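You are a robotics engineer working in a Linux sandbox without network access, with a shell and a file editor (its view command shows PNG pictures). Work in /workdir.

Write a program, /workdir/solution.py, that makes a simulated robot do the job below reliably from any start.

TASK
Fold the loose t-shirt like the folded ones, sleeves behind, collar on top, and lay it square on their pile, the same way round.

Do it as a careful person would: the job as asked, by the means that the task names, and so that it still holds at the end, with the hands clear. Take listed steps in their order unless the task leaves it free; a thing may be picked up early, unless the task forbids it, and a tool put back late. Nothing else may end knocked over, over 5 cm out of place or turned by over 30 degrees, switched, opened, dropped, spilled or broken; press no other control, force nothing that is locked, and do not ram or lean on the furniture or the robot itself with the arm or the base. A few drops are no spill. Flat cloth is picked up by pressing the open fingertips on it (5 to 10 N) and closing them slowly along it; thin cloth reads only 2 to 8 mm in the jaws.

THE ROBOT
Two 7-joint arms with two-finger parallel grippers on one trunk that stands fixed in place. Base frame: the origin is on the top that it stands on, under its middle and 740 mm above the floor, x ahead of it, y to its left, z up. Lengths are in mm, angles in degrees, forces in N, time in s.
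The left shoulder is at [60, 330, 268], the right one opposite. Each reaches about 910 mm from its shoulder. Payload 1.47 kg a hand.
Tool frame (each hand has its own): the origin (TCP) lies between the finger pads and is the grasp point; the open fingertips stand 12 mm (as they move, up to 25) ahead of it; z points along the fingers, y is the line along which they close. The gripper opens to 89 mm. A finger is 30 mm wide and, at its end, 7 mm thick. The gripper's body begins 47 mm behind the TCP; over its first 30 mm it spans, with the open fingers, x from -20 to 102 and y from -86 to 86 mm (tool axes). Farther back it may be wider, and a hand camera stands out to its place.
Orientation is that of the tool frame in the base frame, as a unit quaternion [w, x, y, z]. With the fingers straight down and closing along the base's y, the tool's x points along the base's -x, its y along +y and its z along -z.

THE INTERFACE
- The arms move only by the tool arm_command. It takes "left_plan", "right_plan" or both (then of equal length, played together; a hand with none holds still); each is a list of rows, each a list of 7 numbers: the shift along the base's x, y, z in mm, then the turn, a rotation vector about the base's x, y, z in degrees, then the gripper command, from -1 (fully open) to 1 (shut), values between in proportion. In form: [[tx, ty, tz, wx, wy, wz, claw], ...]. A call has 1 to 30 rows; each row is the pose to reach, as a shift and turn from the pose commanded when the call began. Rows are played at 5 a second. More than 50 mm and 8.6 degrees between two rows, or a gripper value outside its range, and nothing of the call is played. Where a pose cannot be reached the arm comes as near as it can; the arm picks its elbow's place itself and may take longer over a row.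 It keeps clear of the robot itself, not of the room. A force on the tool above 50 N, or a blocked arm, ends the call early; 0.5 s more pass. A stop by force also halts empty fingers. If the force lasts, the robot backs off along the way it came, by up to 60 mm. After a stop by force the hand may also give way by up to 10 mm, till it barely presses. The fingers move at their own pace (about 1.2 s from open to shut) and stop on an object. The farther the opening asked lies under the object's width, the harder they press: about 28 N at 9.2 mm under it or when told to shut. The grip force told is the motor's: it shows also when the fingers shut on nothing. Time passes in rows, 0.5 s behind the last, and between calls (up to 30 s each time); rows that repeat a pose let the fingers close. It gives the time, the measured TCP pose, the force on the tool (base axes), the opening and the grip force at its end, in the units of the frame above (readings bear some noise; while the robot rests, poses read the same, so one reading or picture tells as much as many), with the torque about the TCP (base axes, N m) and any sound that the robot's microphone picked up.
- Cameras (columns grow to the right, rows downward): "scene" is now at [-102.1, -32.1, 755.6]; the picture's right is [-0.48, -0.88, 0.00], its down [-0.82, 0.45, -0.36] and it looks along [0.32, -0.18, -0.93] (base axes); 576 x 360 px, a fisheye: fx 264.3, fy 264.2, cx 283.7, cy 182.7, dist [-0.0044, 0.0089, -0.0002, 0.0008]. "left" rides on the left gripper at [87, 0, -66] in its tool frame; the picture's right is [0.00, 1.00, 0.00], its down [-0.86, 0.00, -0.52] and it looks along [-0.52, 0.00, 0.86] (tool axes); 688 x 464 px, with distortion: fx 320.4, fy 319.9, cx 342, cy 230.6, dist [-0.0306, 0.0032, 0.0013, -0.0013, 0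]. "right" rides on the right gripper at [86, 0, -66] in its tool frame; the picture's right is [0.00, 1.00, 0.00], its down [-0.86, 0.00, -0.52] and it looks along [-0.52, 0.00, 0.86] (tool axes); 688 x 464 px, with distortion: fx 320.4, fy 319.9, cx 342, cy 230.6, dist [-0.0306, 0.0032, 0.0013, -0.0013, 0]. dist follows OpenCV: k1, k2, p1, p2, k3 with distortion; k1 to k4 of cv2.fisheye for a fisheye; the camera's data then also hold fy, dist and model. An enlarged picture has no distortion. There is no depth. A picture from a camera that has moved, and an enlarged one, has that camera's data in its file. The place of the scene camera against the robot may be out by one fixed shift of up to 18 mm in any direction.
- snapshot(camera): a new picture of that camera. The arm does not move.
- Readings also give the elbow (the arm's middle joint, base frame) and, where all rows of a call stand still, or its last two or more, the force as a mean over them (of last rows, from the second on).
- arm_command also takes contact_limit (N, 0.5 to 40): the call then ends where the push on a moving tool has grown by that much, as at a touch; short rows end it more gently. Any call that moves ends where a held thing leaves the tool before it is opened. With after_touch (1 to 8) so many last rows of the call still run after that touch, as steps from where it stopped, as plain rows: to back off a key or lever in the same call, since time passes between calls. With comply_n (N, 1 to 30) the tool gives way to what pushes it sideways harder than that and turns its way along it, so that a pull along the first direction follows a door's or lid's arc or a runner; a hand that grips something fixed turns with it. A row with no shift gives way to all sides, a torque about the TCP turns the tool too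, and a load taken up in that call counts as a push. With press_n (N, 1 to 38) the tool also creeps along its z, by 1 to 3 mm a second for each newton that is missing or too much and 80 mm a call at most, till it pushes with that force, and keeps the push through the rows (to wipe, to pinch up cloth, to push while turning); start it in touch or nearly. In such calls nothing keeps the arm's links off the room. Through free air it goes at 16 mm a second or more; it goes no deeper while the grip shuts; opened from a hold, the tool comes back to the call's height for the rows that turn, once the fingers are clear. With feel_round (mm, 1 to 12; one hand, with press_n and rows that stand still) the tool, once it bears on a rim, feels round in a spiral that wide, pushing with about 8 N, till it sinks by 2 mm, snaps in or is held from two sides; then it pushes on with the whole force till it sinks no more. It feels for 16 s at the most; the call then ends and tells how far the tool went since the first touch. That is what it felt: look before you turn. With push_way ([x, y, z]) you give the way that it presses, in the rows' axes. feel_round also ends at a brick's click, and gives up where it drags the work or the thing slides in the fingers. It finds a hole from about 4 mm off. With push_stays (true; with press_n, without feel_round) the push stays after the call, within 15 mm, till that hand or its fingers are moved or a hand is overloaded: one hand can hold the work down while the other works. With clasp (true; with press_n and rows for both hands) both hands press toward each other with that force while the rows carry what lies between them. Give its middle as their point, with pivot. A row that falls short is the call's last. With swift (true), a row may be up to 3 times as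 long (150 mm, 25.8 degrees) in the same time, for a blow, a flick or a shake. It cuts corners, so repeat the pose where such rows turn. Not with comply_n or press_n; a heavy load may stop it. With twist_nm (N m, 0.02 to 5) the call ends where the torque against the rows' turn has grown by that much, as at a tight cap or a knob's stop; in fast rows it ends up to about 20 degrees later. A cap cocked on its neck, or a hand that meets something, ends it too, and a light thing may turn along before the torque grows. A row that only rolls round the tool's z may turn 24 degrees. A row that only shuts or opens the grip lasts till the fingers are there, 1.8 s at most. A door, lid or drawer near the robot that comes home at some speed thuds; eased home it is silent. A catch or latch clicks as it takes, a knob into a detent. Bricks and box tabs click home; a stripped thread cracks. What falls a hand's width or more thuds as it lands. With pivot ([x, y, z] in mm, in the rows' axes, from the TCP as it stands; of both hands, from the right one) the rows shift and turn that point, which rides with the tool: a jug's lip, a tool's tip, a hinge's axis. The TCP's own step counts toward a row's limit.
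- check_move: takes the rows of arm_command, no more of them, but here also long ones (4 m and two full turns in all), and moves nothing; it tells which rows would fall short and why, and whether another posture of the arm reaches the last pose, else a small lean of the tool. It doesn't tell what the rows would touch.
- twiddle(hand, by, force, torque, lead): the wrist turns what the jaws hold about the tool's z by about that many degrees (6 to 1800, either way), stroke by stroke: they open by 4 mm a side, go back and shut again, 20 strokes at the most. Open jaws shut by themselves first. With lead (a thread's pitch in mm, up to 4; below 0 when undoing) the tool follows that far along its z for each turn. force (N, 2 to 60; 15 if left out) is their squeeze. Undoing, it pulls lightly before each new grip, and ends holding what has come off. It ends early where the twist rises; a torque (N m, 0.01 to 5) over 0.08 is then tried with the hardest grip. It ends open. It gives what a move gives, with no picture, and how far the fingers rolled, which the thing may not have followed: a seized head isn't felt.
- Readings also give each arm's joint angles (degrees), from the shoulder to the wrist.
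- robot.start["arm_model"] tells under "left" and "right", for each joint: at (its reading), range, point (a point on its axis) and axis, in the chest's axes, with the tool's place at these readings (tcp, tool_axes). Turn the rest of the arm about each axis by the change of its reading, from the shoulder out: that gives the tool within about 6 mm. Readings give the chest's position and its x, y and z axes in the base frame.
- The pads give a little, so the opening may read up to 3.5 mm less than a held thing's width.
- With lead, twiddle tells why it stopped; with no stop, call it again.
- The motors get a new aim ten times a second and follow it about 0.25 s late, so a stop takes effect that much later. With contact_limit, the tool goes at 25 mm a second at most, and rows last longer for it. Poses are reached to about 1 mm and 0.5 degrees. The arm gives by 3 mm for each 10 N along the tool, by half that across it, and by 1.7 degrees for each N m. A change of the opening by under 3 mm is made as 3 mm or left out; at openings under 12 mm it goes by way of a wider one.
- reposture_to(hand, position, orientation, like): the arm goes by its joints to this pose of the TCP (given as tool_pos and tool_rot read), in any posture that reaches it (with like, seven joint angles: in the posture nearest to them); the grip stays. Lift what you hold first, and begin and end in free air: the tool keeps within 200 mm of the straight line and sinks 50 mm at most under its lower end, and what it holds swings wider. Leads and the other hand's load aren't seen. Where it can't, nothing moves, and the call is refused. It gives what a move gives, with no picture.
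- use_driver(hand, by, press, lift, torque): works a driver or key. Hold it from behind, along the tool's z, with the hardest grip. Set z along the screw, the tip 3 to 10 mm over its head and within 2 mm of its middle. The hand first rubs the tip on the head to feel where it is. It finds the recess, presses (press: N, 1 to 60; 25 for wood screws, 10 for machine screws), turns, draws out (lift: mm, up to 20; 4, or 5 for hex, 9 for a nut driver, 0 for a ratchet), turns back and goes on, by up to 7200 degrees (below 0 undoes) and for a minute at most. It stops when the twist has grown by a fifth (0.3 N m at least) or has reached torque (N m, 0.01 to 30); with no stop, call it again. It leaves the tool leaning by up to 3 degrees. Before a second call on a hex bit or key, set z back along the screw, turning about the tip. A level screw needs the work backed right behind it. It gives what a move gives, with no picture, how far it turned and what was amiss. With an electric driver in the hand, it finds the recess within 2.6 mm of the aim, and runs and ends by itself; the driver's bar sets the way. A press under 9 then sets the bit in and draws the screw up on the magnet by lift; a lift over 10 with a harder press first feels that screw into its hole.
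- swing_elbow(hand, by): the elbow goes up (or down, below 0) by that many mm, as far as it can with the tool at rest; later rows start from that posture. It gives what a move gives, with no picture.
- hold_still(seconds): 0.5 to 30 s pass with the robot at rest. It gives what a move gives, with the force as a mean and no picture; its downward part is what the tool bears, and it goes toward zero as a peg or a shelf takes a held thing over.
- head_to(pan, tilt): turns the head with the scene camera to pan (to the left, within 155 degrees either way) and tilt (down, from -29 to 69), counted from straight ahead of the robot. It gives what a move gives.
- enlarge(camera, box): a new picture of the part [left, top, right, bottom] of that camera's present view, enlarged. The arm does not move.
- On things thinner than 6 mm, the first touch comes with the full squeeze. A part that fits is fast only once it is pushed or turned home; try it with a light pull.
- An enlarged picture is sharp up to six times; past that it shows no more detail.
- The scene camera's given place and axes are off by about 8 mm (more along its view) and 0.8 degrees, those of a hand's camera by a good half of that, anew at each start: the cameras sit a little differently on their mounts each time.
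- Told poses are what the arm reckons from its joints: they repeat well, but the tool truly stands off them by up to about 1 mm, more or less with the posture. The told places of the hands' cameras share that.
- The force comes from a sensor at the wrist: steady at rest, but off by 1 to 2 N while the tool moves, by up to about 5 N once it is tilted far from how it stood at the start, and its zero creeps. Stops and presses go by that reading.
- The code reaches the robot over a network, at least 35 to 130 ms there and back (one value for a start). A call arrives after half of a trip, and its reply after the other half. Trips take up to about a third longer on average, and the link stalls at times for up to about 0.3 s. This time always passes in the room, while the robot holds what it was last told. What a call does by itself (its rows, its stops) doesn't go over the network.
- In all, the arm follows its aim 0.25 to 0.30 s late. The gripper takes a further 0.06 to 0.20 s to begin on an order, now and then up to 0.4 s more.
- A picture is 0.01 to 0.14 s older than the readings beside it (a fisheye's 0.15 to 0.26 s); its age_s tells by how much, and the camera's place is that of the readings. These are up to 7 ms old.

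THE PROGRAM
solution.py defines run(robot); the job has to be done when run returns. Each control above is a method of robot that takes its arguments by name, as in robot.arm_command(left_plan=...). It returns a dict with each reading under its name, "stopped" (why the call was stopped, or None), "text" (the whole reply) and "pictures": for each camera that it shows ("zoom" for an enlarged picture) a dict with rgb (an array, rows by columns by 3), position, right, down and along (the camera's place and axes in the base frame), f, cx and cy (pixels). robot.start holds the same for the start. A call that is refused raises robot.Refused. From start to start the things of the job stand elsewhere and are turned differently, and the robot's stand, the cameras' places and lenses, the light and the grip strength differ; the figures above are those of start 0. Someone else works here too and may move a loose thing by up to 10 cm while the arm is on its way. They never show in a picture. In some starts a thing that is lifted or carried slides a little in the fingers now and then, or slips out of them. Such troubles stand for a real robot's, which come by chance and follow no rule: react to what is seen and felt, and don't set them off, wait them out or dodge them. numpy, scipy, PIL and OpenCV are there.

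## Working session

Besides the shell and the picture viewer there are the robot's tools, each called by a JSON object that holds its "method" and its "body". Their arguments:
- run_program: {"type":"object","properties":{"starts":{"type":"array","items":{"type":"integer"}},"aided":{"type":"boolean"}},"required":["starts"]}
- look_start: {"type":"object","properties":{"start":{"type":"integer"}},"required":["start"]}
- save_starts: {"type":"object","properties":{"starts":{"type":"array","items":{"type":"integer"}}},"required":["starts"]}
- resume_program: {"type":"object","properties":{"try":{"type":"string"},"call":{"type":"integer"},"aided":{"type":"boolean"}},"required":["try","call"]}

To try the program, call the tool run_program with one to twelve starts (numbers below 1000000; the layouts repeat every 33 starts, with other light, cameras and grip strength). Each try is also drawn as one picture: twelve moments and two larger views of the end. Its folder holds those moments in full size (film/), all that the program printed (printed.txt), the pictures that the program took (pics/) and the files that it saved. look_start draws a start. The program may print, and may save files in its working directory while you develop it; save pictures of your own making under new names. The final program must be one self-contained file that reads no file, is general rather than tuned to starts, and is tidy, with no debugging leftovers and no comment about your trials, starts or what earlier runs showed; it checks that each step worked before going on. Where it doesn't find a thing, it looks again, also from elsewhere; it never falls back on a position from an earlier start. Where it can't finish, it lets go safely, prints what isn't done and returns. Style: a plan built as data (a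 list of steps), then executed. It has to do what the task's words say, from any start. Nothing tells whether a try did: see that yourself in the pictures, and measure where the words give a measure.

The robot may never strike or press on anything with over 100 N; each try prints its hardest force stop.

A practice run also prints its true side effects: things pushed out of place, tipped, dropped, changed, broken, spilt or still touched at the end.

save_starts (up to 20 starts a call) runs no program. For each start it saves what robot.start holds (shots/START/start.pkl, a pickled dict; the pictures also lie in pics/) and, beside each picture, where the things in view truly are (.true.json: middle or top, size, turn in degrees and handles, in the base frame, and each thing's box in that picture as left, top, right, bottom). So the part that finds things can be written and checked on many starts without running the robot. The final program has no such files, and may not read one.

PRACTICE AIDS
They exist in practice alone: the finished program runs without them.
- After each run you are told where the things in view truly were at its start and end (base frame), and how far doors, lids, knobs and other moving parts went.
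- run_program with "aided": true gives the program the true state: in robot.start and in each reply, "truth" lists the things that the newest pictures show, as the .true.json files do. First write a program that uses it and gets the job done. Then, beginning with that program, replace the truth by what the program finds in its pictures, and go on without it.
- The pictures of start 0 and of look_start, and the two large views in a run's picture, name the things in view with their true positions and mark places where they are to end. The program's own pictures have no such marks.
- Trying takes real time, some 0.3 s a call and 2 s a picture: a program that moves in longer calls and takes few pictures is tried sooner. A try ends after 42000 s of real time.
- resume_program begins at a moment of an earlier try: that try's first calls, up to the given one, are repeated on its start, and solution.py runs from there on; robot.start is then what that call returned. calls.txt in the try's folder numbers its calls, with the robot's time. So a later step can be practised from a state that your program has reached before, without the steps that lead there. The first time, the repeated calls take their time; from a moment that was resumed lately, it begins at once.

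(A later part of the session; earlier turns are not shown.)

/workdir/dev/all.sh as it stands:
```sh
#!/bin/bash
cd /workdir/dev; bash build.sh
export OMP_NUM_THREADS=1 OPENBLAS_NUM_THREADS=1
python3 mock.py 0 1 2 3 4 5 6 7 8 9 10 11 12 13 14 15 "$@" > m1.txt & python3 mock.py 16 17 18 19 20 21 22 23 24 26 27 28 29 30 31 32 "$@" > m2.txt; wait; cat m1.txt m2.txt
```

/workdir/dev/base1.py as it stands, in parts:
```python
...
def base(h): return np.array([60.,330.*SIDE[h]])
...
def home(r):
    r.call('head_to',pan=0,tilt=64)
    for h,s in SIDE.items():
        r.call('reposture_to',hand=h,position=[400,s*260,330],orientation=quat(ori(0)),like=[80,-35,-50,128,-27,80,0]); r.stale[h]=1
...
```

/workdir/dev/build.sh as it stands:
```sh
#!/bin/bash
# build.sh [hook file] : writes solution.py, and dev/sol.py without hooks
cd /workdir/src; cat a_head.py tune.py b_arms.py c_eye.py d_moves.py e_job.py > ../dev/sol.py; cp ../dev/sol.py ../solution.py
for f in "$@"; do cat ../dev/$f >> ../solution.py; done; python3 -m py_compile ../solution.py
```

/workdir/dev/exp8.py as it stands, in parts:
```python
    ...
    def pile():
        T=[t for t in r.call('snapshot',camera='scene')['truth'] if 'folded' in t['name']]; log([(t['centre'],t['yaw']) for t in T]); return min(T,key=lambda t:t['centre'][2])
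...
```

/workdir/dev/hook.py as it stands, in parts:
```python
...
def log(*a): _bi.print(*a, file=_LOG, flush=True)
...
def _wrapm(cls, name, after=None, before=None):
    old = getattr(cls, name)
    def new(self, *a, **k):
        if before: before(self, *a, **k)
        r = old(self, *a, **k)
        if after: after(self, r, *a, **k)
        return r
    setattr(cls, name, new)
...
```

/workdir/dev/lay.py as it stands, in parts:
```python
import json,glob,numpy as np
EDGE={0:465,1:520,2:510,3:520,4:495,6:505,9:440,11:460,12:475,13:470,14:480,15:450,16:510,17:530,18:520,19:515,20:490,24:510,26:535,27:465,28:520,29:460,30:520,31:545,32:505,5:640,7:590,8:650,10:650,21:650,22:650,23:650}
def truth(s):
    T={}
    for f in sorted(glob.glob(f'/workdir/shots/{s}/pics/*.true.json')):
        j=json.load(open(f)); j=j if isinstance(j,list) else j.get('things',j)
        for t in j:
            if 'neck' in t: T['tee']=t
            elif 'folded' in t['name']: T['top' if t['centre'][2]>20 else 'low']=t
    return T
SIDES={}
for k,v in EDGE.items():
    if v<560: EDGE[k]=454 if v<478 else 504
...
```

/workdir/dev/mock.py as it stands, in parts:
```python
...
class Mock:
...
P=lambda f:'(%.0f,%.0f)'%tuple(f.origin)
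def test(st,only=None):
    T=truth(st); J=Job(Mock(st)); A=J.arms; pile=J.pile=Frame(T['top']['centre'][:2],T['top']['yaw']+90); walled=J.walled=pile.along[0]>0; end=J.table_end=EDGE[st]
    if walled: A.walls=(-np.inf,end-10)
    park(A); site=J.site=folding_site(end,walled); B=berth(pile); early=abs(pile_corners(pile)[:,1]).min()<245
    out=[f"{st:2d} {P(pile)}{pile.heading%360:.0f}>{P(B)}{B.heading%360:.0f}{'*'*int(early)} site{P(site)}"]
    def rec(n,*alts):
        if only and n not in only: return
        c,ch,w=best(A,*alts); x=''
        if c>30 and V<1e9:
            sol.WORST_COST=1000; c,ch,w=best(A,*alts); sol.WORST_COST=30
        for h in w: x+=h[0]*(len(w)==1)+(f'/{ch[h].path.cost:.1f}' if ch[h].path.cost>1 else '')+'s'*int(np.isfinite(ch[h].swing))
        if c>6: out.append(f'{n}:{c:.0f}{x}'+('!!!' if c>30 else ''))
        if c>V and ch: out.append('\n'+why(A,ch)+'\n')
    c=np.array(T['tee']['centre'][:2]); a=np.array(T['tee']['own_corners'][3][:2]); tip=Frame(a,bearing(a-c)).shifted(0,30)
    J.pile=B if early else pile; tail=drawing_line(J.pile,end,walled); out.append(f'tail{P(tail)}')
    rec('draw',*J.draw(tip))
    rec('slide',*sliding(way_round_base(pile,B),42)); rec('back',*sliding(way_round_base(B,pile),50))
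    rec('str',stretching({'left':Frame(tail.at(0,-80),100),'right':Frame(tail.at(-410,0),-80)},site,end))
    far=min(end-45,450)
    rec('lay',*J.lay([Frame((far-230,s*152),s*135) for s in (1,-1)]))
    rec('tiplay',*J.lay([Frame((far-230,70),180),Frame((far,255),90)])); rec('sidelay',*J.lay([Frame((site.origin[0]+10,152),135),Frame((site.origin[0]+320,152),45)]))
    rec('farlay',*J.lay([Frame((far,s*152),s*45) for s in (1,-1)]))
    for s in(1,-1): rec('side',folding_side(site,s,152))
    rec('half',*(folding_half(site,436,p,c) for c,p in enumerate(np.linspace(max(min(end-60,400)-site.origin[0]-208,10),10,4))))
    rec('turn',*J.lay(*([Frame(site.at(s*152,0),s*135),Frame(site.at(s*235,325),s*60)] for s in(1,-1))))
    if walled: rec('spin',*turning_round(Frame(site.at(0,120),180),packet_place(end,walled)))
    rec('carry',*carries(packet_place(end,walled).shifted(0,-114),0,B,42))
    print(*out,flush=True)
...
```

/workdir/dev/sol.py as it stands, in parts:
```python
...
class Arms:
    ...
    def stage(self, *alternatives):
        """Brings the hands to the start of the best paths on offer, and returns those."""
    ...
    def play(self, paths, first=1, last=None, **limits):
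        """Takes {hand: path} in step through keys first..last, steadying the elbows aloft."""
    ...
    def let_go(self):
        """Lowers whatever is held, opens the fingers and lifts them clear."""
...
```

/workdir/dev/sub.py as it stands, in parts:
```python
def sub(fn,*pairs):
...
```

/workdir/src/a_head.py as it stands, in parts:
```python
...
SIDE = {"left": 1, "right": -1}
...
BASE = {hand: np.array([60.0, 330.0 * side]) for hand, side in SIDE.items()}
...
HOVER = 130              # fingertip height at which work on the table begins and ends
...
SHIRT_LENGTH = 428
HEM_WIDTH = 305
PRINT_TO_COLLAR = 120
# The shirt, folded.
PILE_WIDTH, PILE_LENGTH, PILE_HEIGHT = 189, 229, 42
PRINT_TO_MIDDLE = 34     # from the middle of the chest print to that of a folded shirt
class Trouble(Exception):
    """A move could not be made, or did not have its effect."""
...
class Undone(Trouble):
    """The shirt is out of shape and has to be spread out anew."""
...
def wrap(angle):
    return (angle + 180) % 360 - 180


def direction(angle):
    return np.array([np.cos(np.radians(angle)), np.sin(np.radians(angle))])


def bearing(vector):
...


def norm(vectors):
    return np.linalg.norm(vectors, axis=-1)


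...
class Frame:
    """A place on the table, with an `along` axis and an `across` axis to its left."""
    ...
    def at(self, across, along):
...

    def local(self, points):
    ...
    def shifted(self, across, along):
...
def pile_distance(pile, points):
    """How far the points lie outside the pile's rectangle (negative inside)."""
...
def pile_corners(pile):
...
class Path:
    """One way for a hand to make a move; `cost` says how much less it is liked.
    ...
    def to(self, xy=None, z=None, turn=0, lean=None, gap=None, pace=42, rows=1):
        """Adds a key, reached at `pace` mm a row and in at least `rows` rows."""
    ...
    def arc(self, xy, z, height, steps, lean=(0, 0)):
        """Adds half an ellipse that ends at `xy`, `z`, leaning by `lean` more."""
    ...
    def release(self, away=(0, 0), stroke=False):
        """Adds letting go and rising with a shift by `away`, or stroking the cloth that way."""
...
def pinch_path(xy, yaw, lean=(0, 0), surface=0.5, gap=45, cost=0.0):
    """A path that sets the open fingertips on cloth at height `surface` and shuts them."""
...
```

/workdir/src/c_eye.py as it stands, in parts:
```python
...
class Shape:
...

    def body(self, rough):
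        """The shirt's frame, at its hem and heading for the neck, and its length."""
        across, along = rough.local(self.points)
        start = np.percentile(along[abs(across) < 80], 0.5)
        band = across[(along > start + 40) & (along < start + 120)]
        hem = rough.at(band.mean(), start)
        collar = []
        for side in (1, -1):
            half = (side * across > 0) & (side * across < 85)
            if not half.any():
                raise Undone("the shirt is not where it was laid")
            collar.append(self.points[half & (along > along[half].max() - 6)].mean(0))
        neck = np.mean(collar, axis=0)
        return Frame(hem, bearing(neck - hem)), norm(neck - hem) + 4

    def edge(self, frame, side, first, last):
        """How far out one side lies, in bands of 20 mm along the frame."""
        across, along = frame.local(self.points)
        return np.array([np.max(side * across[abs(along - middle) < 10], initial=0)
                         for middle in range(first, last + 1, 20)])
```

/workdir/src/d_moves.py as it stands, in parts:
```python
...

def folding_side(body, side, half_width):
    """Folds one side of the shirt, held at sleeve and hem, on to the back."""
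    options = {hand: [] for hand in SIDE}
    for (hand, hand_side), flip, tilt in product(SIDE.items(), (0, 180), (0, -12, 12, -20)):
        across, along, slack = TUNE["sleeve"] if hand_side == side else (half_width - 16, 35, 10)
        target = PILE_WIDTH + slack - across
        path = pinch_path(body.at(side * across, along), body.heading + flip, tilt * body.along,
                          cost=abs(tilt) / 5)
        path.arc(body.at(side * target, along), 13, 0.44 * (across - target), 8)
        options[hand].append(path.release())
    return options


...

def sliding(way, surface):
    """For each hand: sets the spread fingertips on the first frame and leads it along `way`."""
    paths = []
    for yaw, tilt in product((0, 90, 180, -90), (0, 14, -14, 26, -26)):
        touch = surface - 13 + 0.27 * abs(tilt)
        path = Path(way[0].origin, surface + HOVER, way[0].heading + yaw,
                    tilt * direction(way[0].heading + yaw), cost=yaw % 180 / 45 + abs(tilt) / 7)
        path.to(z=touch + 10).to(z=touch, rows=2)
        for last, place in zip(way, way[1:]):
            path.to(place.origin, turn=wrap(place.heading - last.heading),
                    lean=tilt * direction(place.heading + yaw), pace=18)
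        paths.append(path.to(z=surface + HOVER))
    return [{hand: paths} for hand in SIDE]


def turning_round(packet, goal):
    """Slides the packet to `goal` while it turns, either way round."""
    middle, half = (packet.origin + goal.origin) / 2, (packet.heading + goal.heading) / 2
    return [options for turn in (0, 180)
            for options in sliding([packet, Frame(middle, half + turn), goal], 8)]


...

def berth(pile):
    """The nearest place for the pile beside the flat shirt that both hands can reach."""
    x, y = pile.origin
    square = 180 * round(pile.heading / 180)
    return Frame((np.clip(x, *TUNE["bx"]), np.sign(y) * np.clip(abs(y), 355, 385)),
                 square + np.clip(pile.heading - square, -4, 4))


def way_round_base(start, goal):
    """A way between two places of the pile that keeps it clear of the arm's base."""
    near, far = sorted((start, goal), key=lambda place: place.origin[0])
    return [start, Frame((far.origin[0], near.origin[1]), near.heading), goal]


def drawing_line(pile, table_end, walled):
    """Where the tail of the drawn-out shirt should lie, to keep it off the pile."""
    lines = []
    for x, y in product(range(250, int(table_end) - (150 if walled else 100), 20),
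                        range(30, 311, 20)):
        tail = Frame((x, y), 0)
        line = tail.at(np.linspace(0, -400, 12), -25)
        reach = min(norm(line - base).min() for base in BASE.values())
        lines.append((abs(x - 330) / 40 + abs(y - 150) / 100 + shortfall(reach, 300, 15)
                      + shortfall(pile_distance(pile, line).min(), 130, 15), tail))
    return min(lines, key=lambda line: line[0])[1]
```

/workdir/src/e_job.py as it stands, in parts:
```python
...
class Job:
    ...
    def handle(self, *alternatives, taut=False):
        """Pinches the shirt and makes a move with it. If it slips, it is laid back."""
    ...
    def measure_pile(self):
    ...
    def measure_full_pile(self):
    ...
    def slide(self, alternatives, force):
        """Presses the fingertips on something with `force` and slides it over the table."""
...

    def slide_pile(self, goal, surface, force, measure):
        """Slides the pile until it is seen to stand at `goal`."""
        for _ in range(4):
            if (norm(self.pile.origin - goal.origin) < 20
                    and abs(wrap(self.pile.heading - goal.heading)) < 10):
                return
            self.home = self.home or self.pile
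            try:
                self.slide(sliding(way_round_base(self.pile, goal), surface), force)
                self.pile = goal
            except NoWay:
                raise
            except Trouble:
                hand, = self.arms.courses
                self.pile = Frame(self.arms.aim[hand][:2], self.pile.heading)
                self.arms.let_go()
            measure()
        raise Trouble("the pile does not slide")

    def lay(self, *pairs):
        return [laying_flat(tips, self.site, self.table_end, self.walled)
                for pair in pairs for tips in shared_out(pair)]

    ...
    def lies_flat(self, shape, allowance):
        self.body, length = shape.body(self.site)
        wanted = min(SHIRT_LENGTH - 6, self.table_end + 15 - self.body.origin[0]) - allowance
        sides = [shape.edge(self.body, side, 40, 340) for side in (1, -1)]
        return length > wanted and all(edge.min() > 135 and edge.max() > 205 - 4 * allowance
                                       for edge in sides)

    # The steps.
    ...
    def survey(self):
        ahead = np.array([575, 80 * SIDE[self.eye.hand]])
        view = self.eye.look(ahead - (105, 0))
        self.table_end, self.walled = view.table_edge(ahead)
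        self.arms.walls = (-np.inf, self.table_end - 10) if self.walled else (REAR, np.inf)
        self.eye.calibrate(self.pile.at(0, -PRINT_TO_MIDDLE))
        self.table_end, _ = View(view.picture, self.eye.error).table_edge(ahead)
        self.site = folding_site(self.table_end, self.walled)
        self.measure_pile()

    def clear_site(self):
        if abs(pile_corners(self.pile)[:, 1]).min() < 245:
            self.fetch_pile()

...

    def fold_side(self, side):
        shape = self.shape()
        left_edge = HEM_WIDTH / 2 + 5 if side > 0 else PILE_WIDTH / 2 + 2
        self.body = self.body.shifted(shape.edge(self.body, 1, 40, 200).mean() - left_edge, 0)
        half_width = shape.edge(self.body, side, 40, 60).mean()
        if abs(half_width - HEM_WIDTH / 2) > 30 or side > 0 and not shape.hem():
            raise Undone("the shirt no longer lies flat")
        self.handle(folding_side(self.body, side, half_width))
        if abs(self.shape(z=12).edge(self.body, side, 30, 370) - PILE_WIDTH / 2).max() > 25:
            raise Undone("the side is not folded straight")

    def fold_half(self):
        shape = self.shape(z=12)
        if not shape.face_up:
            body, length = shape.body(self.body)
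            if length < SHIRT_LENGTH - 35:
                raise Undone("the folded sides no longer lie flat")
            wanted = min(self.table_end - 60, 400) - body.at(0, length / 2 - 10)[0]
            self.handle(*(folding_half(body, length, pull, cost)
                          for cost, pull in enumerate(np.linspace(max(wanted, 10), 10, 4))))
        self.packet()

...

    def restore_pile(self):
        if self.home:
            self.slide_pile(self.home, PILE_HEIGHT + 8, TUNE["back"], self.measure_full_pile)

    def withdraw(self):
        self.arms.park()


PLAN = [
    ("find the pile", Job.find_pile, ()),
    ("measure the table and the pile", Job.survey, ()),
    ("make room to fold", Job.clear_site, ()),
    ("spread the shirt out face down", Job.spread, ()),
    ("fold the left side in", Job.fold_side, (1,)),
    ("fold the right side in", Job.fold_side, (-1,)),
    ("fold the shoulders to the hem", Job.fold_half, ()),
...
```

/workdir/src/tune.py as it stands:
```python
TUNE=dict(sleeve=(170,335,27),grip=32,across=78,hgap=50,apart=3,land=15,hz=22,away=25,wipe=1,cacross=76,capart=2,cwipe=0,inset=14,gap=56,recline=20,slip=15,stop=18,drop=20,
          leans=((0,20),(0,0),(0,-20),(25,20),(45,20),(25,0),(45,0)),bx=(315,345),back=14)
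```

View /workdir/view/a.png

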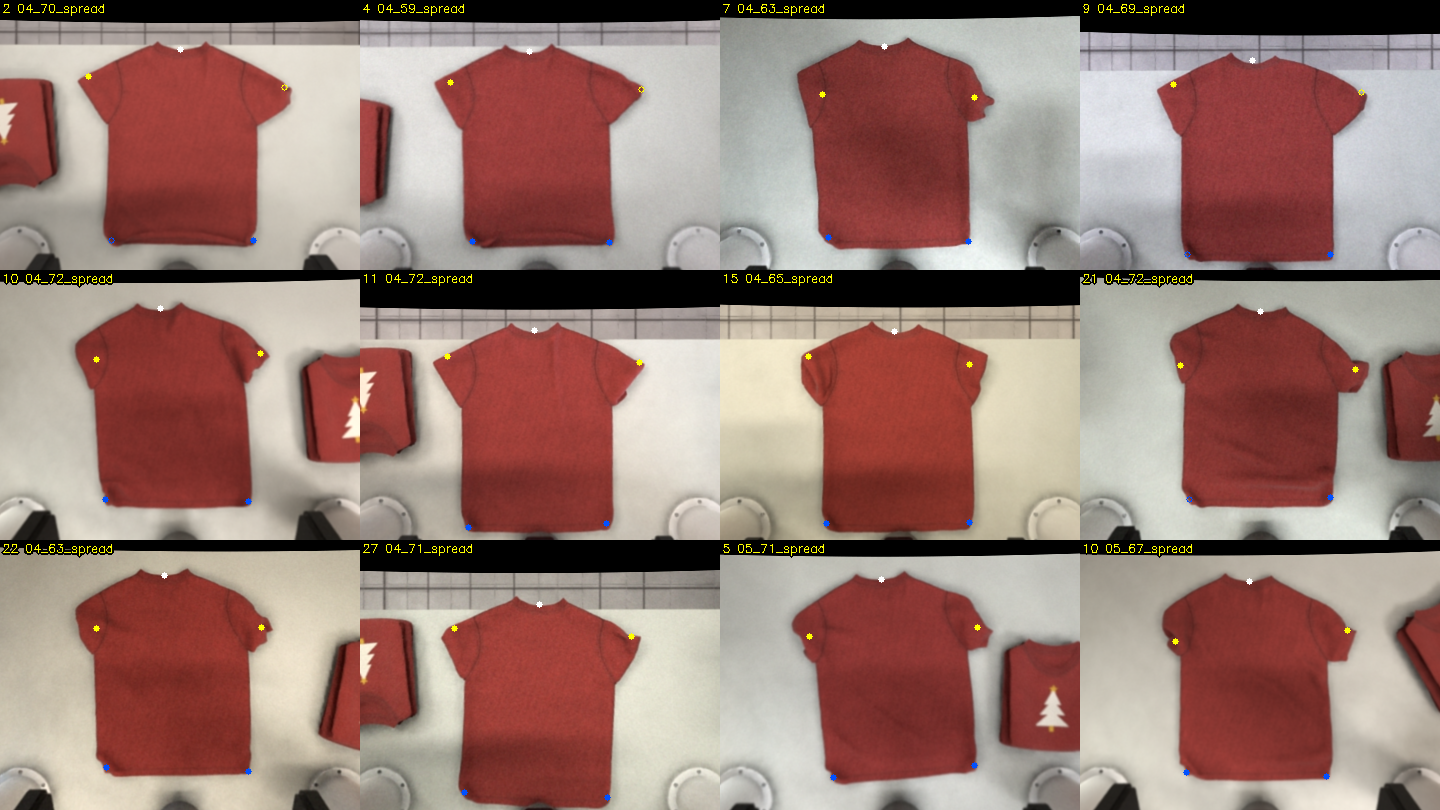

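```bash
cd /workdir/dev && cp -r ../src src020 && python3 - <<'E'
from sub import sub
sub('src/c_eye.py',('    def body(self, rough):','    def edge(',
'''    def body(self, rough, left=None):
        """The shirt's frame, at its hem and heading for the neck, and its length.

        Its middle lies `left` from its left edge, or else midway between its edges.
        """
        across, along = rough.local(self.points)
        halves = [(side * across > 0) & (side * across < 80) for side in (1, -1)]
        if not all(half.any() and np.ptp(along[half]) > 150 for half in halves):
            raise Undone("the shirt is not where it was laid")
        start = np.percentile(along[abs(across) < 80], 0.5)
        band = across[abs(along - start - 80) < 30]
        waist = rough.at(band.mean() if left is None else np.percentile(band, 99) - left,
                         start + 80)
        neck = np.mean([self.points[half & (along > along[half].max() - 5)].mean(0)
                        for half in halves], axis=0)
        return Frame(waist, bearing(neck - waist)).shifted(0, -80), norm(neck - waist) + 84

'''))
sub('src/d_moves.py',('def folding_side(','def sliding(',
'''def folding_side(body, side, sleeve, hem):
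    """Folds one side of the shirt on to the back; `sleeve` and `hem` are where it is held."""
    options = {hand: [] for hand in SIDE}
    for (hand, hand_side), flip, tilt in product(SIDE.items(), (0, 180), (0, -12, 12, -20)):
        (across, along), slack = (sleeve, TUNE["slack"]) if hand_side == side else (hem, 13)
        target = PILE_WIDTH + slack - across
        path = pinch_path(body.at(side * across, along), body.heading + flip, tilt * body.along,
                          cost=abs(tilt) / 5)
        path.arc(body.at(side * target, along), 13, 0.44 * (across - target), 8)
        options[hand].append(path.release())
    return options


def folding_half(body, length, pull, cost):
    """Folds the shoulders down to the hem, after drawing the shirt along by `pull`."""
    grip = length - TUNE["grip"]
    options = {hand: [] for hand in SIDE}
    for (hand, side), skew, stoop in product(SIDE.items(), (0, 15), (0, 15)):
        outward = body.heading + side * (90 - skew)
        path = pinch_path(body.at(side * TUNE["across"], grip), outward, -4 * direction(outward),
                          surface=1, gap=TUNE["hgap"], cost=cost + skew / 8 + stoop / 5)
        out = side * (TUNE["across"] + TUNE["apart"])
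        path.to(body.at(out, grip + pull), 25, pace=25)
        path.arc(body.at(out, pull + TUNE["land"]), TUNE["hz"], TUNE["arc"], 12, -stoop * body.along)
        options[hand].append(path.release(-TUNE["away"] * body.along, TUNE["wipe"]))
    return options


'''),
('def turning_round(','def turning_round(',
'''def pushing(pile, goal):
    """For each hand: pushes the pile at its foot to `goal`, which lies on one of its axes."""
    way = Frame(pile.origin, bearing(goal.origin - pile.origin))
    distance = norm(goal.origin - pile.origin)
    face = -(PILE_LENGTH if abs(way.along @ pile.along) > 0.7 else PILE_WIDTH) / 2
    paths = []
    for flip, tilt, aside in product((0, 180), (28, 20, 10, 0), (0, 30, -30)):
        touch = face - 15 + 0.26 * tilt
        path = Path(way.at(aside, touch - 25), HOVER + PILE_HEIGHT, way.heading + flip,
                    tilt * way.along, cost=(28 - tilt) / 5 + abs(aside) / 7)
        path.to(z=50).to(z=0.27 * tilt - 8, pace=20)
        path.to(way.at(aside, touch + distance), pace=14).to(way.at(aside, touch + distance - 25))
        paths.append(path.to(z=HOVER + PILE_HEIGHT))
    return [{hand: paths} for hand in SIDE]


'''),
('def berth(','def drawing_line(',
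'''def berth(pile):
    """The nearest place for the pile beside the flat shirt that both hands can reach."""
    x, y = pile.origin
    skew = wrap(2 * pile.heading) / 2
    heading = pile.heading - np.clip(skew - np.clip(skew, -8, 8), -15, 15)
    nearest = SITE_HALF_WIDTH + pile_corners(Frame((0, 0), heading))[:, 1].max()
    return Frame((np.clip(x, 315, 345), np.sign(y) * np.clip(abs(y), nearest, 385)), heading)


def way_round_base(start, goal):
    """A way between two places of the pile that keeps it clear of the arm's base."""
    near, far = sorted((start, goal), key=lambda place: place.origin[0])
    return [start, Frame((far.origin[0], near.origin[1]), near.heading), goal]


def next_stop(pile, home):
    """Where the pile is pushed to on its way home: sideways first, then lengthways."""
    across, along = pile.local(home.origin)
    if abs(across) > 20:
        return pile.shifted(across, 0)
    return pile.shifted(0, along - 10 * np.sign(along))


'''))
sub('src/a_head.py',("PRINT_TO_COLLAR = 120\n","PRINT_TO_COLLAR = 120\nSITE_HALF_WIDTH = 245    # the room that it takes to each side\n"))
sub('src/tune.py',("sleeve=(170,335,27)","slack=32,arc=130"),(",bx=(315,345),back=14",""))
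sub('src/e_job.py',('    def slide_pile(','    def lay(',''),
('''        self.measure_pile()
        self.slide_pile(berth(self.pile), PILE_HEIGHT, 18, self.measure_pile)
''','''        """Slides the pile until it is seen to stand beside the folding site."""
        self.measure_pile()
        goal = berth(self.home or self.pile)
        for _ in range(4):
            if (norm(self.pile.origin - goal.origin) < 20
                    and abs(wrap(self.pile.heading - goal.heading)) < 8):
                return
            self.home = self.home or self.pile
            try:
                self.slide(sliding(way_round_base(self.pile, goal), PILE_HEIGHT), 18)
                self.pile = goal
            except NoWay:
                raise
            except Trouble:
                hand, = self.arms.courses
                self.pile = Frame(self.arms.aim[hand][:2], self.pile.heading)
                self.arms.let_go()
            self.measure_pile()
        raise Trouble("the pile does not slide")
'''),
("min() < 245:","min() < SITE_HALF_WIDTH:"),
('''        sides = [shape.edge(self.body, side, 40, 340) for side in (1, -1)]
        return length > wanted and all(edge.min() > 135 and edge.max() > 205 - 4 * allowance
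                                       for edge in sides)
''','''        return length > wanted and all(shape.edge(self.body, side, 40, 340).min() > 135
                                       for side in (1, -1))
'''),
('    def fold_side(','    def fold_half(',
'''    def fold_side(self, side):
        shape = self.shape()
        self.body, length = shape.body(self.body, None if side > 0 else PILE_WIDTH / 2 - 6)
        shoulder = round(length) - 90
        half_width = shape.edge(self.body, side, 40, 60).mean()
        sleeve_end = shape.edge(self.body, side, shoulder, shoulder)[0]
        if (length < SHIRT_LENGTH - 35 or abs(half_width - HEM_WIDTH / 2) > 30
                or sleeve_end < HEM_WIDTH / 2):
            raise Undone("the shirt no longer lies flat")
        self.handle(folding_side(self.body, side, (min(175, sleeve_end - 20), shoulder),
                                 (half_width - 16, 35)))
        if abs(self.shape(z=12).edge(self.body, side, 30, 370) - PILE_WIDTH / 2 - 10).max() > 22:
            raise Undone("the side is not folded straight")

'''),
('    def restore_pile(','    def withdraw(',
'''    def restore_pile(self):
        for pushes in range(6):
            if not self.home or norm(self.pile.origin - self.home.origin) < 25 + 3 * pushes:
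                return
            stop = next_stop(self.pile, self.home)
            paths = self.arms.stage(*pushing(self.pile, stop))
            self.pile = stop
            try:
                self.arms.play(paths)
            except Trouble:
                self.arms.let_go()
            self.measure_full_pile()
        raise Trouble("the pile is not back in its place")

'''))
sub('dev/mock.py',("rec('back',*sliding(way_round_base(B,pile),50))","""p=B; n=0
    while norm(p.origin-pile.origin)>25+3*n:
        q=next_stop(p,pile); n+=1; rec('back',*pushing(p,q)); p=q
        if only and 'back' in only: out.append(P(q)+'b%.0f,e%.0f'%(pile_distance(q,np.array(list(BASE.values()))).min()-63,end-pile_corners(q)[:,0].max()))"""))
E
time bash all.sh back carry slide
```

```text
Traceback (most recent call last):
  File "/workdir/dev/mock.py", line 48, in <module>
    for st in [int(a) for a in sys.argv[1:] if a.isdigit()] or sorted(EDGE): test(st,only)
                                                                             ~~~~^^^^^^^^^
  File "/workdir/dev/mock.py", line 40, in test
    for s in(1,-1): rec('side',folding_side(site,s,152))
                               ~~~~~~~~~~~~^^^^^^^^^^^^
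TypeError: folding_side() missing 1 required positional argument: 'hem'
Traceback (most recent call last):
  File "/workdir/dev/mock.py", line 48, in <module>
    for st in [int(a) for a in sys.argv[1:] if a.isdigit()] or sorted(EDGE): test(st,only)
                                                                             ~~~~^^^^^^^^^
  File "/workdir/dev/mock.py", line 40, in test
    for s in(1,-1): rec('side',folding_side(site,s,152))
                               ~~~~~~~~~~~~^^^^^^^^^^^^
TypeError: folding_side() missing 1 required positional argument: 'hem'

real	0m1.161s
user	0m1.661s
sys	0m0.082s
```

```bash
cd /workdir/dev && sed -i 's/folding_side(site,s,152)/folding_side(site,s,(175,342),(140,35))/' mock.py && time bash all.sh back carry slide
```

```text
 0 (274,341)193>(315,355)188* site(55,0) tail(350,130) (283,350)b46,e45 carry:7/1.6/3.3
 1 (321,390)170>(321,385)172 site(84,0) tail(370,150) carry:7/2.2
 2 (253,151)191>(315,355)188* site(84,0) tail(370,130) (342,163)b116,e36 (263,152)b63,e115 carry:8/1.6/3.3
 3 (198,157)189>(315,355)188* site(84,0) tail(370,130) (340,177)b108,e38 (208,158)b33,e170 carry:8/1.6/3.3
 4 (279,409)175>(315,385)175 site(84,0) tail(370,150) (317,406)b72,e65 (289,408)b44,e93
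 5 (275,-282)357>(315,-345)357* site(115,0) tail(370,270) (318,-284)b78,e205 (285,-283)b45,e238 carry:6/3.4/1.6
 6 (190,120)180>(315,340)180* site(84,0) tail(390,110) (315,120)b119,e74 (200,120)b55,e190
 7 (106,-542)359>(315,-385)359 site(87,0) tail(370,150) (312,-546)b120,e164 (116,-542)b54,e360
 8 (221,-165)2>(315,-343)2* site(115,0) tail(390,290) (309,-162)b91,e216 (231,-165)b27,e293
 9 (166,545)157>(315,385)172 site(55,0) tail(350,190) (334,521)b123,e-7 (176,544)b70,e152
10 (285,-226)23>(315,-355)8* site(110,0) tail(370,270) (297,-224)b72,e192 carry:7/2.5
11 (271,268)193>(315,355)188* site(55,0) tail(350,130) (326,276)b78,e1 (281,269)b33,e47 carry:7/1.6/3.3
12 (167,511)171>(315,385)172 site(55,0) tail(350,190) (329,488)b101,e-2 (177,510)b37,e151
13 (185,550)160>(315,385)172 site(55,0) tail(350,190) (335,529)b129,e-8 (195,549)b78,e133
14 (259,145)176>(315,347)176* site(84,0) tail(390,110) (301,142)b95,e83 (269,144)b68,e114
15 (169,523)198>(315,385)188 site(55,0) tail(350,190) (293,540)b104,e34 (179,524)b24,e149 carry:7/1.6/3.3
16 (321,382)184>(321,382)184 site(84,0) tail(370,150) carry:8/1.6/3.3
17 (318,222)161>(318,355)172* site(84,0) tail(370,130) (300,225)b75,e78 carry:7/1.2/1.2
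18 (275,258)152>(315,363)167* site(84,0) tail(370,130) (290,255)b64,e81 carry:7/2.2
19 (252,482)175>(315,385)175 site(84,0) tail(370,150) (323,476)b91,e59 (262,481)b41,e120
20 (212,513)167>(315,385)172 site(84,0) tail(370,150) (331,496)b106,e47 (222,512)b47,e156 carry:7/2.2
21 (217,-117)27>(315,-361)12* site(111,0) tail(370,270) (261,-108)b89,e223 (227,-115)b61,e258 carry:8/3.4/1.6
22 (273,-402)347>(315,-385)352 site(110,0) tail(370,210) (312,-407)b83,e177 (283,-403)b53,e206 carry:7/3.0/1.2
23 (219,-143)16>(315,-355)8* site(108,0) tail(370,270) (284,-134)b88,e202 (229,-142)b42,e258 carry:7/2.5
24 (300,341)158>(315,355)172* site(84,0) tail(370,130) carry:7/1.2/1.2
26 (295,279)179>(315,341)179* site(84,0) tail(390,110) (314,279)b77,e74
27 (266,210)200>(315,355)188* site(55,0) tail(350,130) (334,220)b88,e-7 (276,211)b35,e52 carry:7/1.6/3.3
28 (233,68)165>(315,355)172* site(84,0) tail(370,130) (274,62)b132,e104 (243,67)b112,e135 carry:7/1.2/1.2
29 (216,169)188>(315,355)188* site(55,0) tail(350,130) (339,186)b103,e-11 (226,170)b28,e102 carry:7/1.6/3.3
30 (281,512)214>(315,385)199 site(84,0) tail(370,150) (272,509)b82,e93 carry:11/2.8/4.5
31 (237,141)171>(315,355)172* site(84,0) tail(370,130) (284,134)b88,e93 (247,140)b56,e131 carry:7/1.2/1.2
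32 (265,154)160>(315,355)172* site(84,0) tail(370,130) (286,151)b81,e91 carry:7/1.2/1.2
real	2m27.684s
user	4m30.907s
sys	0m0.581s
```

```bash
cd /workdir/dev && cat > h_lay.py <<'E'
PILES={0:(274,341,193),1:(321,390,170),2:(253,151,191),3:(198,157,189),4:(279,409,175),5:(275,-282,357),6:(190,120,180),7:(106,-542,359),8:(221,-165,2),9:(166,545,157),10:(285,-226,23),11:(271,268,193),12:(167,511,171),13:(185,550,160),14:(259,145,176),15:(169,523,198),16:(321,382,184),17:(318,222,161),18:(275,258,152),19:(252,482,175),20:(212,513,167),21:(217,-117,27),22:(273,-402,347),23:(219,-143,16),24:(300,341,158),26:(295,279,179),27:(266,210,200),28:(233,68,165),29:(216,169,188),30:(281,512,214),31:(237,141,171),32:(265,154,160)}
def _lay(self, r):
    if 'layout' not in G:
        G['layout']=s=min(PILES,key=lambda k:norm(self.pile.origin-PILES[k][:2])+2*abs(wrap(self.pile.heading-PILES[k][2])))
        TUNE.update(VAR.get(s,{})); log('TUNE',s,VAR.get(s))
_wrapm(Job,'measure_pile',_lay)
E
cat > h_var.py <<'E'
G['limit']=7000
_D=dict(grip=40,hgap=66); _L=dict(arc=95)
VAR={5:{},8:_D,21:_L,23:{**_D,**_L},3:{},6:_D,13:_L,29:{**_D,**_L},30:{},0:_D,18:_L,7:{}}
E
bash build.sh hook.py h_lay.py h_var.py
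```

```text
(no output)
```

{"method": "run_program", "body": {"starts": [104,107,120,122,102,105,112,128,129,99,117,106], "aided": true}}

```text
start 104: the program ran to its end; ended at 300 s after 139 calls; force stops 0; side effects: none; picture: runs/021_start104/film.png
truly, at the start (base frame, mm): embroidered red t-shirt middle [197.0, 46.0, 26.0], its own corners (two of the hem, then the upper outer ends) [[215.0, 43.0, 1.0], [173.0, 94.0, 1.0], [146.0, 126.0, 5.0], [273.0, -17.0, 1.0]], the middle of its top edge [179.0, 160.0, 1.0], 24% lying open; folded red t-shirt middle [275.0, -282.0, 31.0], turned -93.0 degrees; folded red t-shirt middle [273.0, -282.0, 10.0], turned -96.0 degrees
truly, at the end (base frame, mm): embroidered red t-shirt middle [281.0, -289.0, 55.0], its own corners (two of the hem, then the upper outer ends) [[323.0, -267.0, 57.0], [307.0, -310.0, 57.0], [357.0, -350.0, 42.0], [346.0, -240.0, 52.0]], the middle of its top edge [408.0, -290.0, 39.0], 30% lying open; folded red t-shirt middle [292.0, -292.0, 31.0], turned -91.0 degrees; folded red t-shirt middle [294.0, -295.0, 10.0], turned -91.0 degrees
The shirt is folded and lies on the pile.

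start 107: the program ran to its end; ended at 377 s after 164 calls; force stops 0; side effects: none; picture: runs/021_start107/film.png
truly, at the start (base frame, mm): embroidered red t-shirt middle [200.0, 95.0, 26.0], its own corners (two of the hem, then the upper outer ends) [[217.0, 87.0, 1.0], [190.0, 148.0, 1.0], [172.0, 186.0, 5.0], [258.0, 14.0, 1.0]], the middle of its top edge [213.0, 209.0, 1.0], 24% lying open; folded red t-shirt middle [221.0, -165.0, 31.0], turned -88.0 degrees; folded red t-shirt middle [219.0, -161.0, 10.0], turned -91.0 degrees
truly, at the end (base frame, mm): embroidered red t-shirt middle [219.0, -171.0, 55.0], its own corners (two of the hem, then the upper outer ends) [[273.0, -114.0, 51.0], [263.0, -190.0, 58.0], [294.0, -165.0, 43.0], [252.0, -103.0, 52.0]], the middle of its top edge [342.0, -151.0, 43.0], 31% lying open; folded red t-shirt middle [239.0, -172.0, 31.0], turned -83.0 degrees; folded red t-shirt middle [246.0, -176.0, 10.0], turned -82.0 degrees
The shirt is folded and lies on the pile.

start 120: the program ran to its end; ended at 384 s after 162 calls; force stops 0; side effects: none; picture: runs/021_start120/film.png
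truly, at the start (base frame, mm): embroidered red t-shirt middle [169.0, 118.0, 26.0], its own corners (two of the hem, then the upper outer ends) [[188.0, 115.0, 1.0], [143.0, 164.0, 1.0], [114.0, 195.0, 5.0], [249.0, 59.0, 1.0]], the middle of its top edge [146.0, 230.0, 1.0], 24% lying open; folded red t-shirt middle [218.0, -117.0, 31.0], turned -63.0 degrees; folded red t-shirt middle [214.0, -118.0, 10.0], turned -66.0 degrees
truly, at the end (base frame, mm): embroidered red t-shirt middle [218.0, -129.0, 55.0], its own corners (two of the hem, then the upper outer ends) [[273.0, -84.0, 57.0], [287.0, -159.0, 52.0], [274.0, -142.0, 47.0], [197.0, -31.0, 57.0]], the middle of its top edge [329.0, -92.0, 43.0], 30% lying open; folded red t-shirt middle [241.0, -125.0, 31.0], turned -73.0 degrees; folded red t-shirt middle [249.0, -142.0, 10.0], turned -71.0 degrees
The shirt is folded and lies on the pile.

start 122: the program ran to its end; ended at 305 s after 139 calls; force stops 0; side effects: none; picture: runs/021_start122/film.png
truly, at the start (base frame, mm): embroidered red t-shirt middle [177.0, 96.0, 26.0], its own corners (two of the hem, then the upper outer ends) [[192.0, 86.0, 1.0], [175.0, 150.0, 1.0], [163.0, 190.0, 5.0], [221.0, 8.0, 1.0]], the middle of its top edge [207.0, 207.0, 1.0], 24% lying open; folded red t-shirt middle [219.0, -143.0, 31.0], turned -74.0 degrees; folded red t-shirt middle [218.0, -135.0, 10.0], turned -77.0 degrees
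truly, at the end (base frame, mm): embroidered red t-shirt middle [223.0, -149.0, 55.0], its own corners (two of the hem, then the upper outer ends) [[273.0, -109.0, 46.0], [269.0, -165.0, 50.0], [285.0, -135.0, 47.0], [232.0, -70.0, 48.0]], the middle of its top edge [344.0, -115.0, 43.0], 31% lying open; folded red t-shirt middle [242.0, -151.0, 31.0], turned -75.0 degrees; folded red t-shirt middle [250.0, -160.0, 10.0], turned -73.0 degrees
The shirt is folded and lies on the pile.

start 102: the program ran to its end; ended at 312 s after 135 calls; force stops 0; side effects: none; picture: runs/021_start102/film.png
truly, at the start (base frame, mm): embroidered red t-shirt middle [315.0, -132.0, 26.0], its own corners (two of the hem, then the upper outer ends) [[296.0, -128.0, 1.0], [337.0, -180.0, 1.0], [364.0, -213.0, 5.0], [240.0, -68.0, 1.0]], the middle of its top edge [330.0, -246.0, 1.0], 24% lying open; folded red t-shirt middle [198.0, 157.0, 31.0], turned 99.0 degrees; folded red t-shirt middle [198.0, 148.0, 10.0], turned 96.0 degrees
truly, at the end (base frame, mm): embroidered red t-shirt middle [213.0, 141.0, 55.0], its own corners (two of the hem, then the upper outer ends) [[159.0, 95.0, 48.0], [167.0, 163.0, 51.0], [146.0, 181.0, 48.0], [194.0, 53.0, 47.0]], the middle of its top edge [95.0, 99.0, 43.0], 31% lying open; folded red t-shirt middle [214.0, 156.0, 10.0], turned 107.0 degrees; folded red t-shirt middle [200.0, 143.0, 31.0], turned 105.0 degrees
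The shirt is folded and lies on the pile.

start 105: the program ran to its end; ended at 302 s after 136 calls; force stops 0; side effects: none; picture: runs/021_start105/film.png
truly, at the start (base frame, mm): embroidered red t-shirt middle [303.0, -178.0, 26.0], its own corners (two of the hem, then the upper outer ends) [[289.0, -165.0, 1.0], [297.0, -232.0, 1.0], [302.0, -273.0, 5.0], [273.0, -84.0, 1.0]], the middle of its top edge [256.0, -283.0, 1.0], 24% lying open; folded red t-shirt middle [190.0, 120.0, 31.0], turned 90.0 degrees; folded red t-shirt middle [191.0, 118.0, 10.0], turned 87.0 degrees
truly, at the end (base frame, mm): embroidered red t-shirt middle [199.0, 100.0, 54.0], its own corners (two of the hem, then the upper outer ends) [[177.0, 75.0, 53.0], [163.0, 120.0, 50.0], [132.0, 103.0, 43.0], [149.0, 45.0, 42.0]], the middle of its top edge [75.0, 73.0, 28.0], 31% lying open
The shirt is folded and lies on the pile.

start 112: the program ran to its end; ended at 323 s after 136 calls; force stops 0; side effects: none; picture: runs/021_start112/film.png
truly, at the start (base frame, mm): embroidered red t-shirt middle [174.0, 118.0, 26.0], its own corners (two of the hem, then the upper outer ends) [[157.0, 125.0, 1.0], [189.0, 67.0, 1.0], [209.0, 30.0, 5.0], [111.0, 195.0, 1.0]], the middle of its top edge [170.0, 4.0, 1.0], 24% lying open; folded red t-shirt middle [185.0, 550.0, 31.0], turned 70.0 degrees; folded red t-shirt middle [187.0, 543.0, 10.0], turned 67.0 degrees
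truly, at the end (base frame, mm): embroidered red t-shirt middle [203.0, 542.0, 57.0], its own corners (two of the hem, then the upper outer ends) [[122.0, 469.0, 43.0], [161.0, 562.0, 50.0], [142.0, 582.0, 43.0], [151.0, 474.0, 58.0]], the middle of its top edge [85.0, 556.0, 43.0], 29% lying open; folded red t-shirt middle [207.0, 535.0, 10.0], turned 84.0 degrees
The shirt is folded and lies on the pile.

start 128: the program ran to its end; ended at 294 s after 130 calls; force stops 0; side effects: none; picture: runs/021_start128/film.png
truly, at the start (base frame, mm): embroidered red t-shirt middle [256.0, -93.0, 26.0], its own corners (two of the hem, then the upper outer ends) [[240.0, -84.0, 1.0], [264.0, -146.0, 1.0], [280.0, -185.0, 5.0], [203.0, -10.0, 1.0]], the middle of its top edge [239.0, -207.0, 1.0], 24% lying open; folded red t-shirt middle [216.0, 169.0, 31.0], turned 98.0 degrees; folded red t-shirt middle [216.0, 161.0, 10.0], turned 96.0 degrees
truly, at the end (base frame, mm): embroidered red t-shirt middle [253.0, 167.0, 55.0], its own corners (two of the hem, then the upper outer ends) [[214.0, 137.0, 54.0], [226.0, 168.0, 56.0], [171.0, 187.0, 43.0], [211.0, 91.0, 51.0]], the middle of its top edge [127.0, 145.0, 38.0], 30% lying open; folded red t-shirt middle [243.0, 166.0, 31.0], turned 104.0 degrees; folded red t-shirt middle [254.0, 174.0, 10.0], turned 105.0 degrees
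The shirt is folded and lies on the pile.

start 129: the program ran to its end; ended at 372 s after 153 calls; force stops 0; side effects: none; picture: runs/021_start129/film.png
truly, at the start (base frame, mm): embroidered red t-shirt middle [338.0, 103.0, 26.0], its own corners (two of the hem, then the upper outer ends) [[320.0, 106.0, 1.0], [362.0, 55.0, 1.0], [390.0, 23.0, 5.0], [262.0, 165.0, 1.0]], the middle of its top edge [357.0, -11.0, 1.0], 24% lying open; folded red t-shirt middle [281.0, 512.0, 31.0], turned 124.0 degrees; folded red t-shirt middle [286.0, 514.0, 10.0], turned 121.0 degrees
truly, at the end (base frame, mm): embroidered red t-shirt middle [285.0, 504.0, 56.0], its own corners (two of the hem, then the upper outer ends) [[240.0, 463.0, 49.0], [243.0, 512.0, 51.0], [194.0, 519.0, 43.0], [256.0, 419.0, 50.0]], the middle of its top edge [177.0, 449.0, 43.0], 30% lying open
The shirt is folded and lies on the pile.

start 99: the program ran to its end; ended at 284 s after 128 calls; force stops 0; side effects: none; picture: runs/021_start99/film.png
truly, at the start (base frame, mm): embroidered red t-shirt middle [293.0, -61.0, 26.0], its own corners (two of the hem, then the upper outer ends) [[275.0, -58.0, 1.0], [318.0, -109.0, 1.0], [345.0, -141.0, 5.0], [216.0, 0.0, 1.0]], the middle of its top edge [313.0, -175.0, 1.0], 24% lying open; folded red t-shirt middle [274.0, 341.0, 31.0], turned 103.0 degrees; folded red t-shirt middle [275.0, 331.0, 10.0], turned 100.0 degrees
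truly, at the end (base frame, mm): embroidered red t-shirt middle [301.0, 348.0, 55.0], its own corners (two of the hem, then the upper outer ends) [[268.0, 287.0, 50.0], [281.0, 364.0, 57.0], [237.0, 378.0, 43.0], [249.0, 285.0, 42.0]], the middle of its top edge [178.0, 318.0, 32.0], 31% lying open; folded red t-shirt middle [297.0, 337.0, 10.0], turned 97.0 degrees
The shirt is folded and lies on the pile.

start 117: the program ran to its end; ended at 290 s after 128 calls; force stops 0; side effects: none; picture: runs/021_start117/film.png
truly, at the start (base frame, mm): embroidered red t-shirt middle [225.0, 26.0, 26.0], its own corners (two of the hem, then the upper outer ends) [[209.0, 36.0, 1.0], [231.0, -27.0, 1.0], [245.0, -67.0, 5.0], [175.0, 112.0, 1.0]], the middle of its top edge [203.0, -86.0, 1.0], 24% lying open; folded red t-shirt middle [275.0, 258.0, 31.0], turned 62.0 degrees; folded red t-shirt middle [277.0, 249.0, 10.0], turned 59.0 degrees
truly, at the end (base frame, mm): embroidered red t-shirt middle [310.0, 256.0, 56.0], its own corners (two of the hem, then the upper outer ends) [[239.0, 262.0, 53.0], [253.0, 284.0, 57.0], [285.0, 330.0, 50.0], [270.0, 183.0, 58.0]], the middle of its top edge [194.0, 259.0, 43.0], 28% lying open; folded red t-shirt middle [292.0, 261.0, 31.0], turned 81.0 degrees
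The shirt is folded and lies on the pile.

start 106: the program ran to its end; ended at 380 s after 161 calls; force stops 0; side effects: none; picture: runs/021_start106/film.png
truly, at the start (base frame, mm): embroidered red t-shirt middle [167.0, -159.0, 26.0], its own corners (two of the hem, then the upper outer ends) [[183.0, -170.0, 1.0], [164.0, -106.0, 1.0], [151.0, -66.0, 5.0], [213.0, -247.0, 1.0]], the middle of its top edge [195.0, -48.0, 1.0], 24% lying open; folded red t-shirt middle [106.0, -542.0, 31.0], turned -91.0 degrees; folded red t-shirt middle [104.0, -540.0, 10.0], turned -94.0 degrees
truly, at the end (base frame, mm): embroidered red t-shirt middle [102.0, -548.0, 57.0], its own corners (two of the hem, then the upper outer ends) [[151.0, -513.0, 48.0], [149.0, -566.0, 52.0], [190.0, -607.0, 43.0], [129.0, -470.0, 61.0]], the middle of its top edge [223.0, -529.0, 43.0], 29% lying open; folded red t-shirt middle [123.0, -550.0, 31.0], turned -86.0 degrees; folded red t-shirt middle [128.0, -540.0, 10.0], turned -87.0 degrees
Setback while trying to fold the shoulders to the hem: a hand fell short of its aim.
The shirt is folded and lies on the pile.
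```

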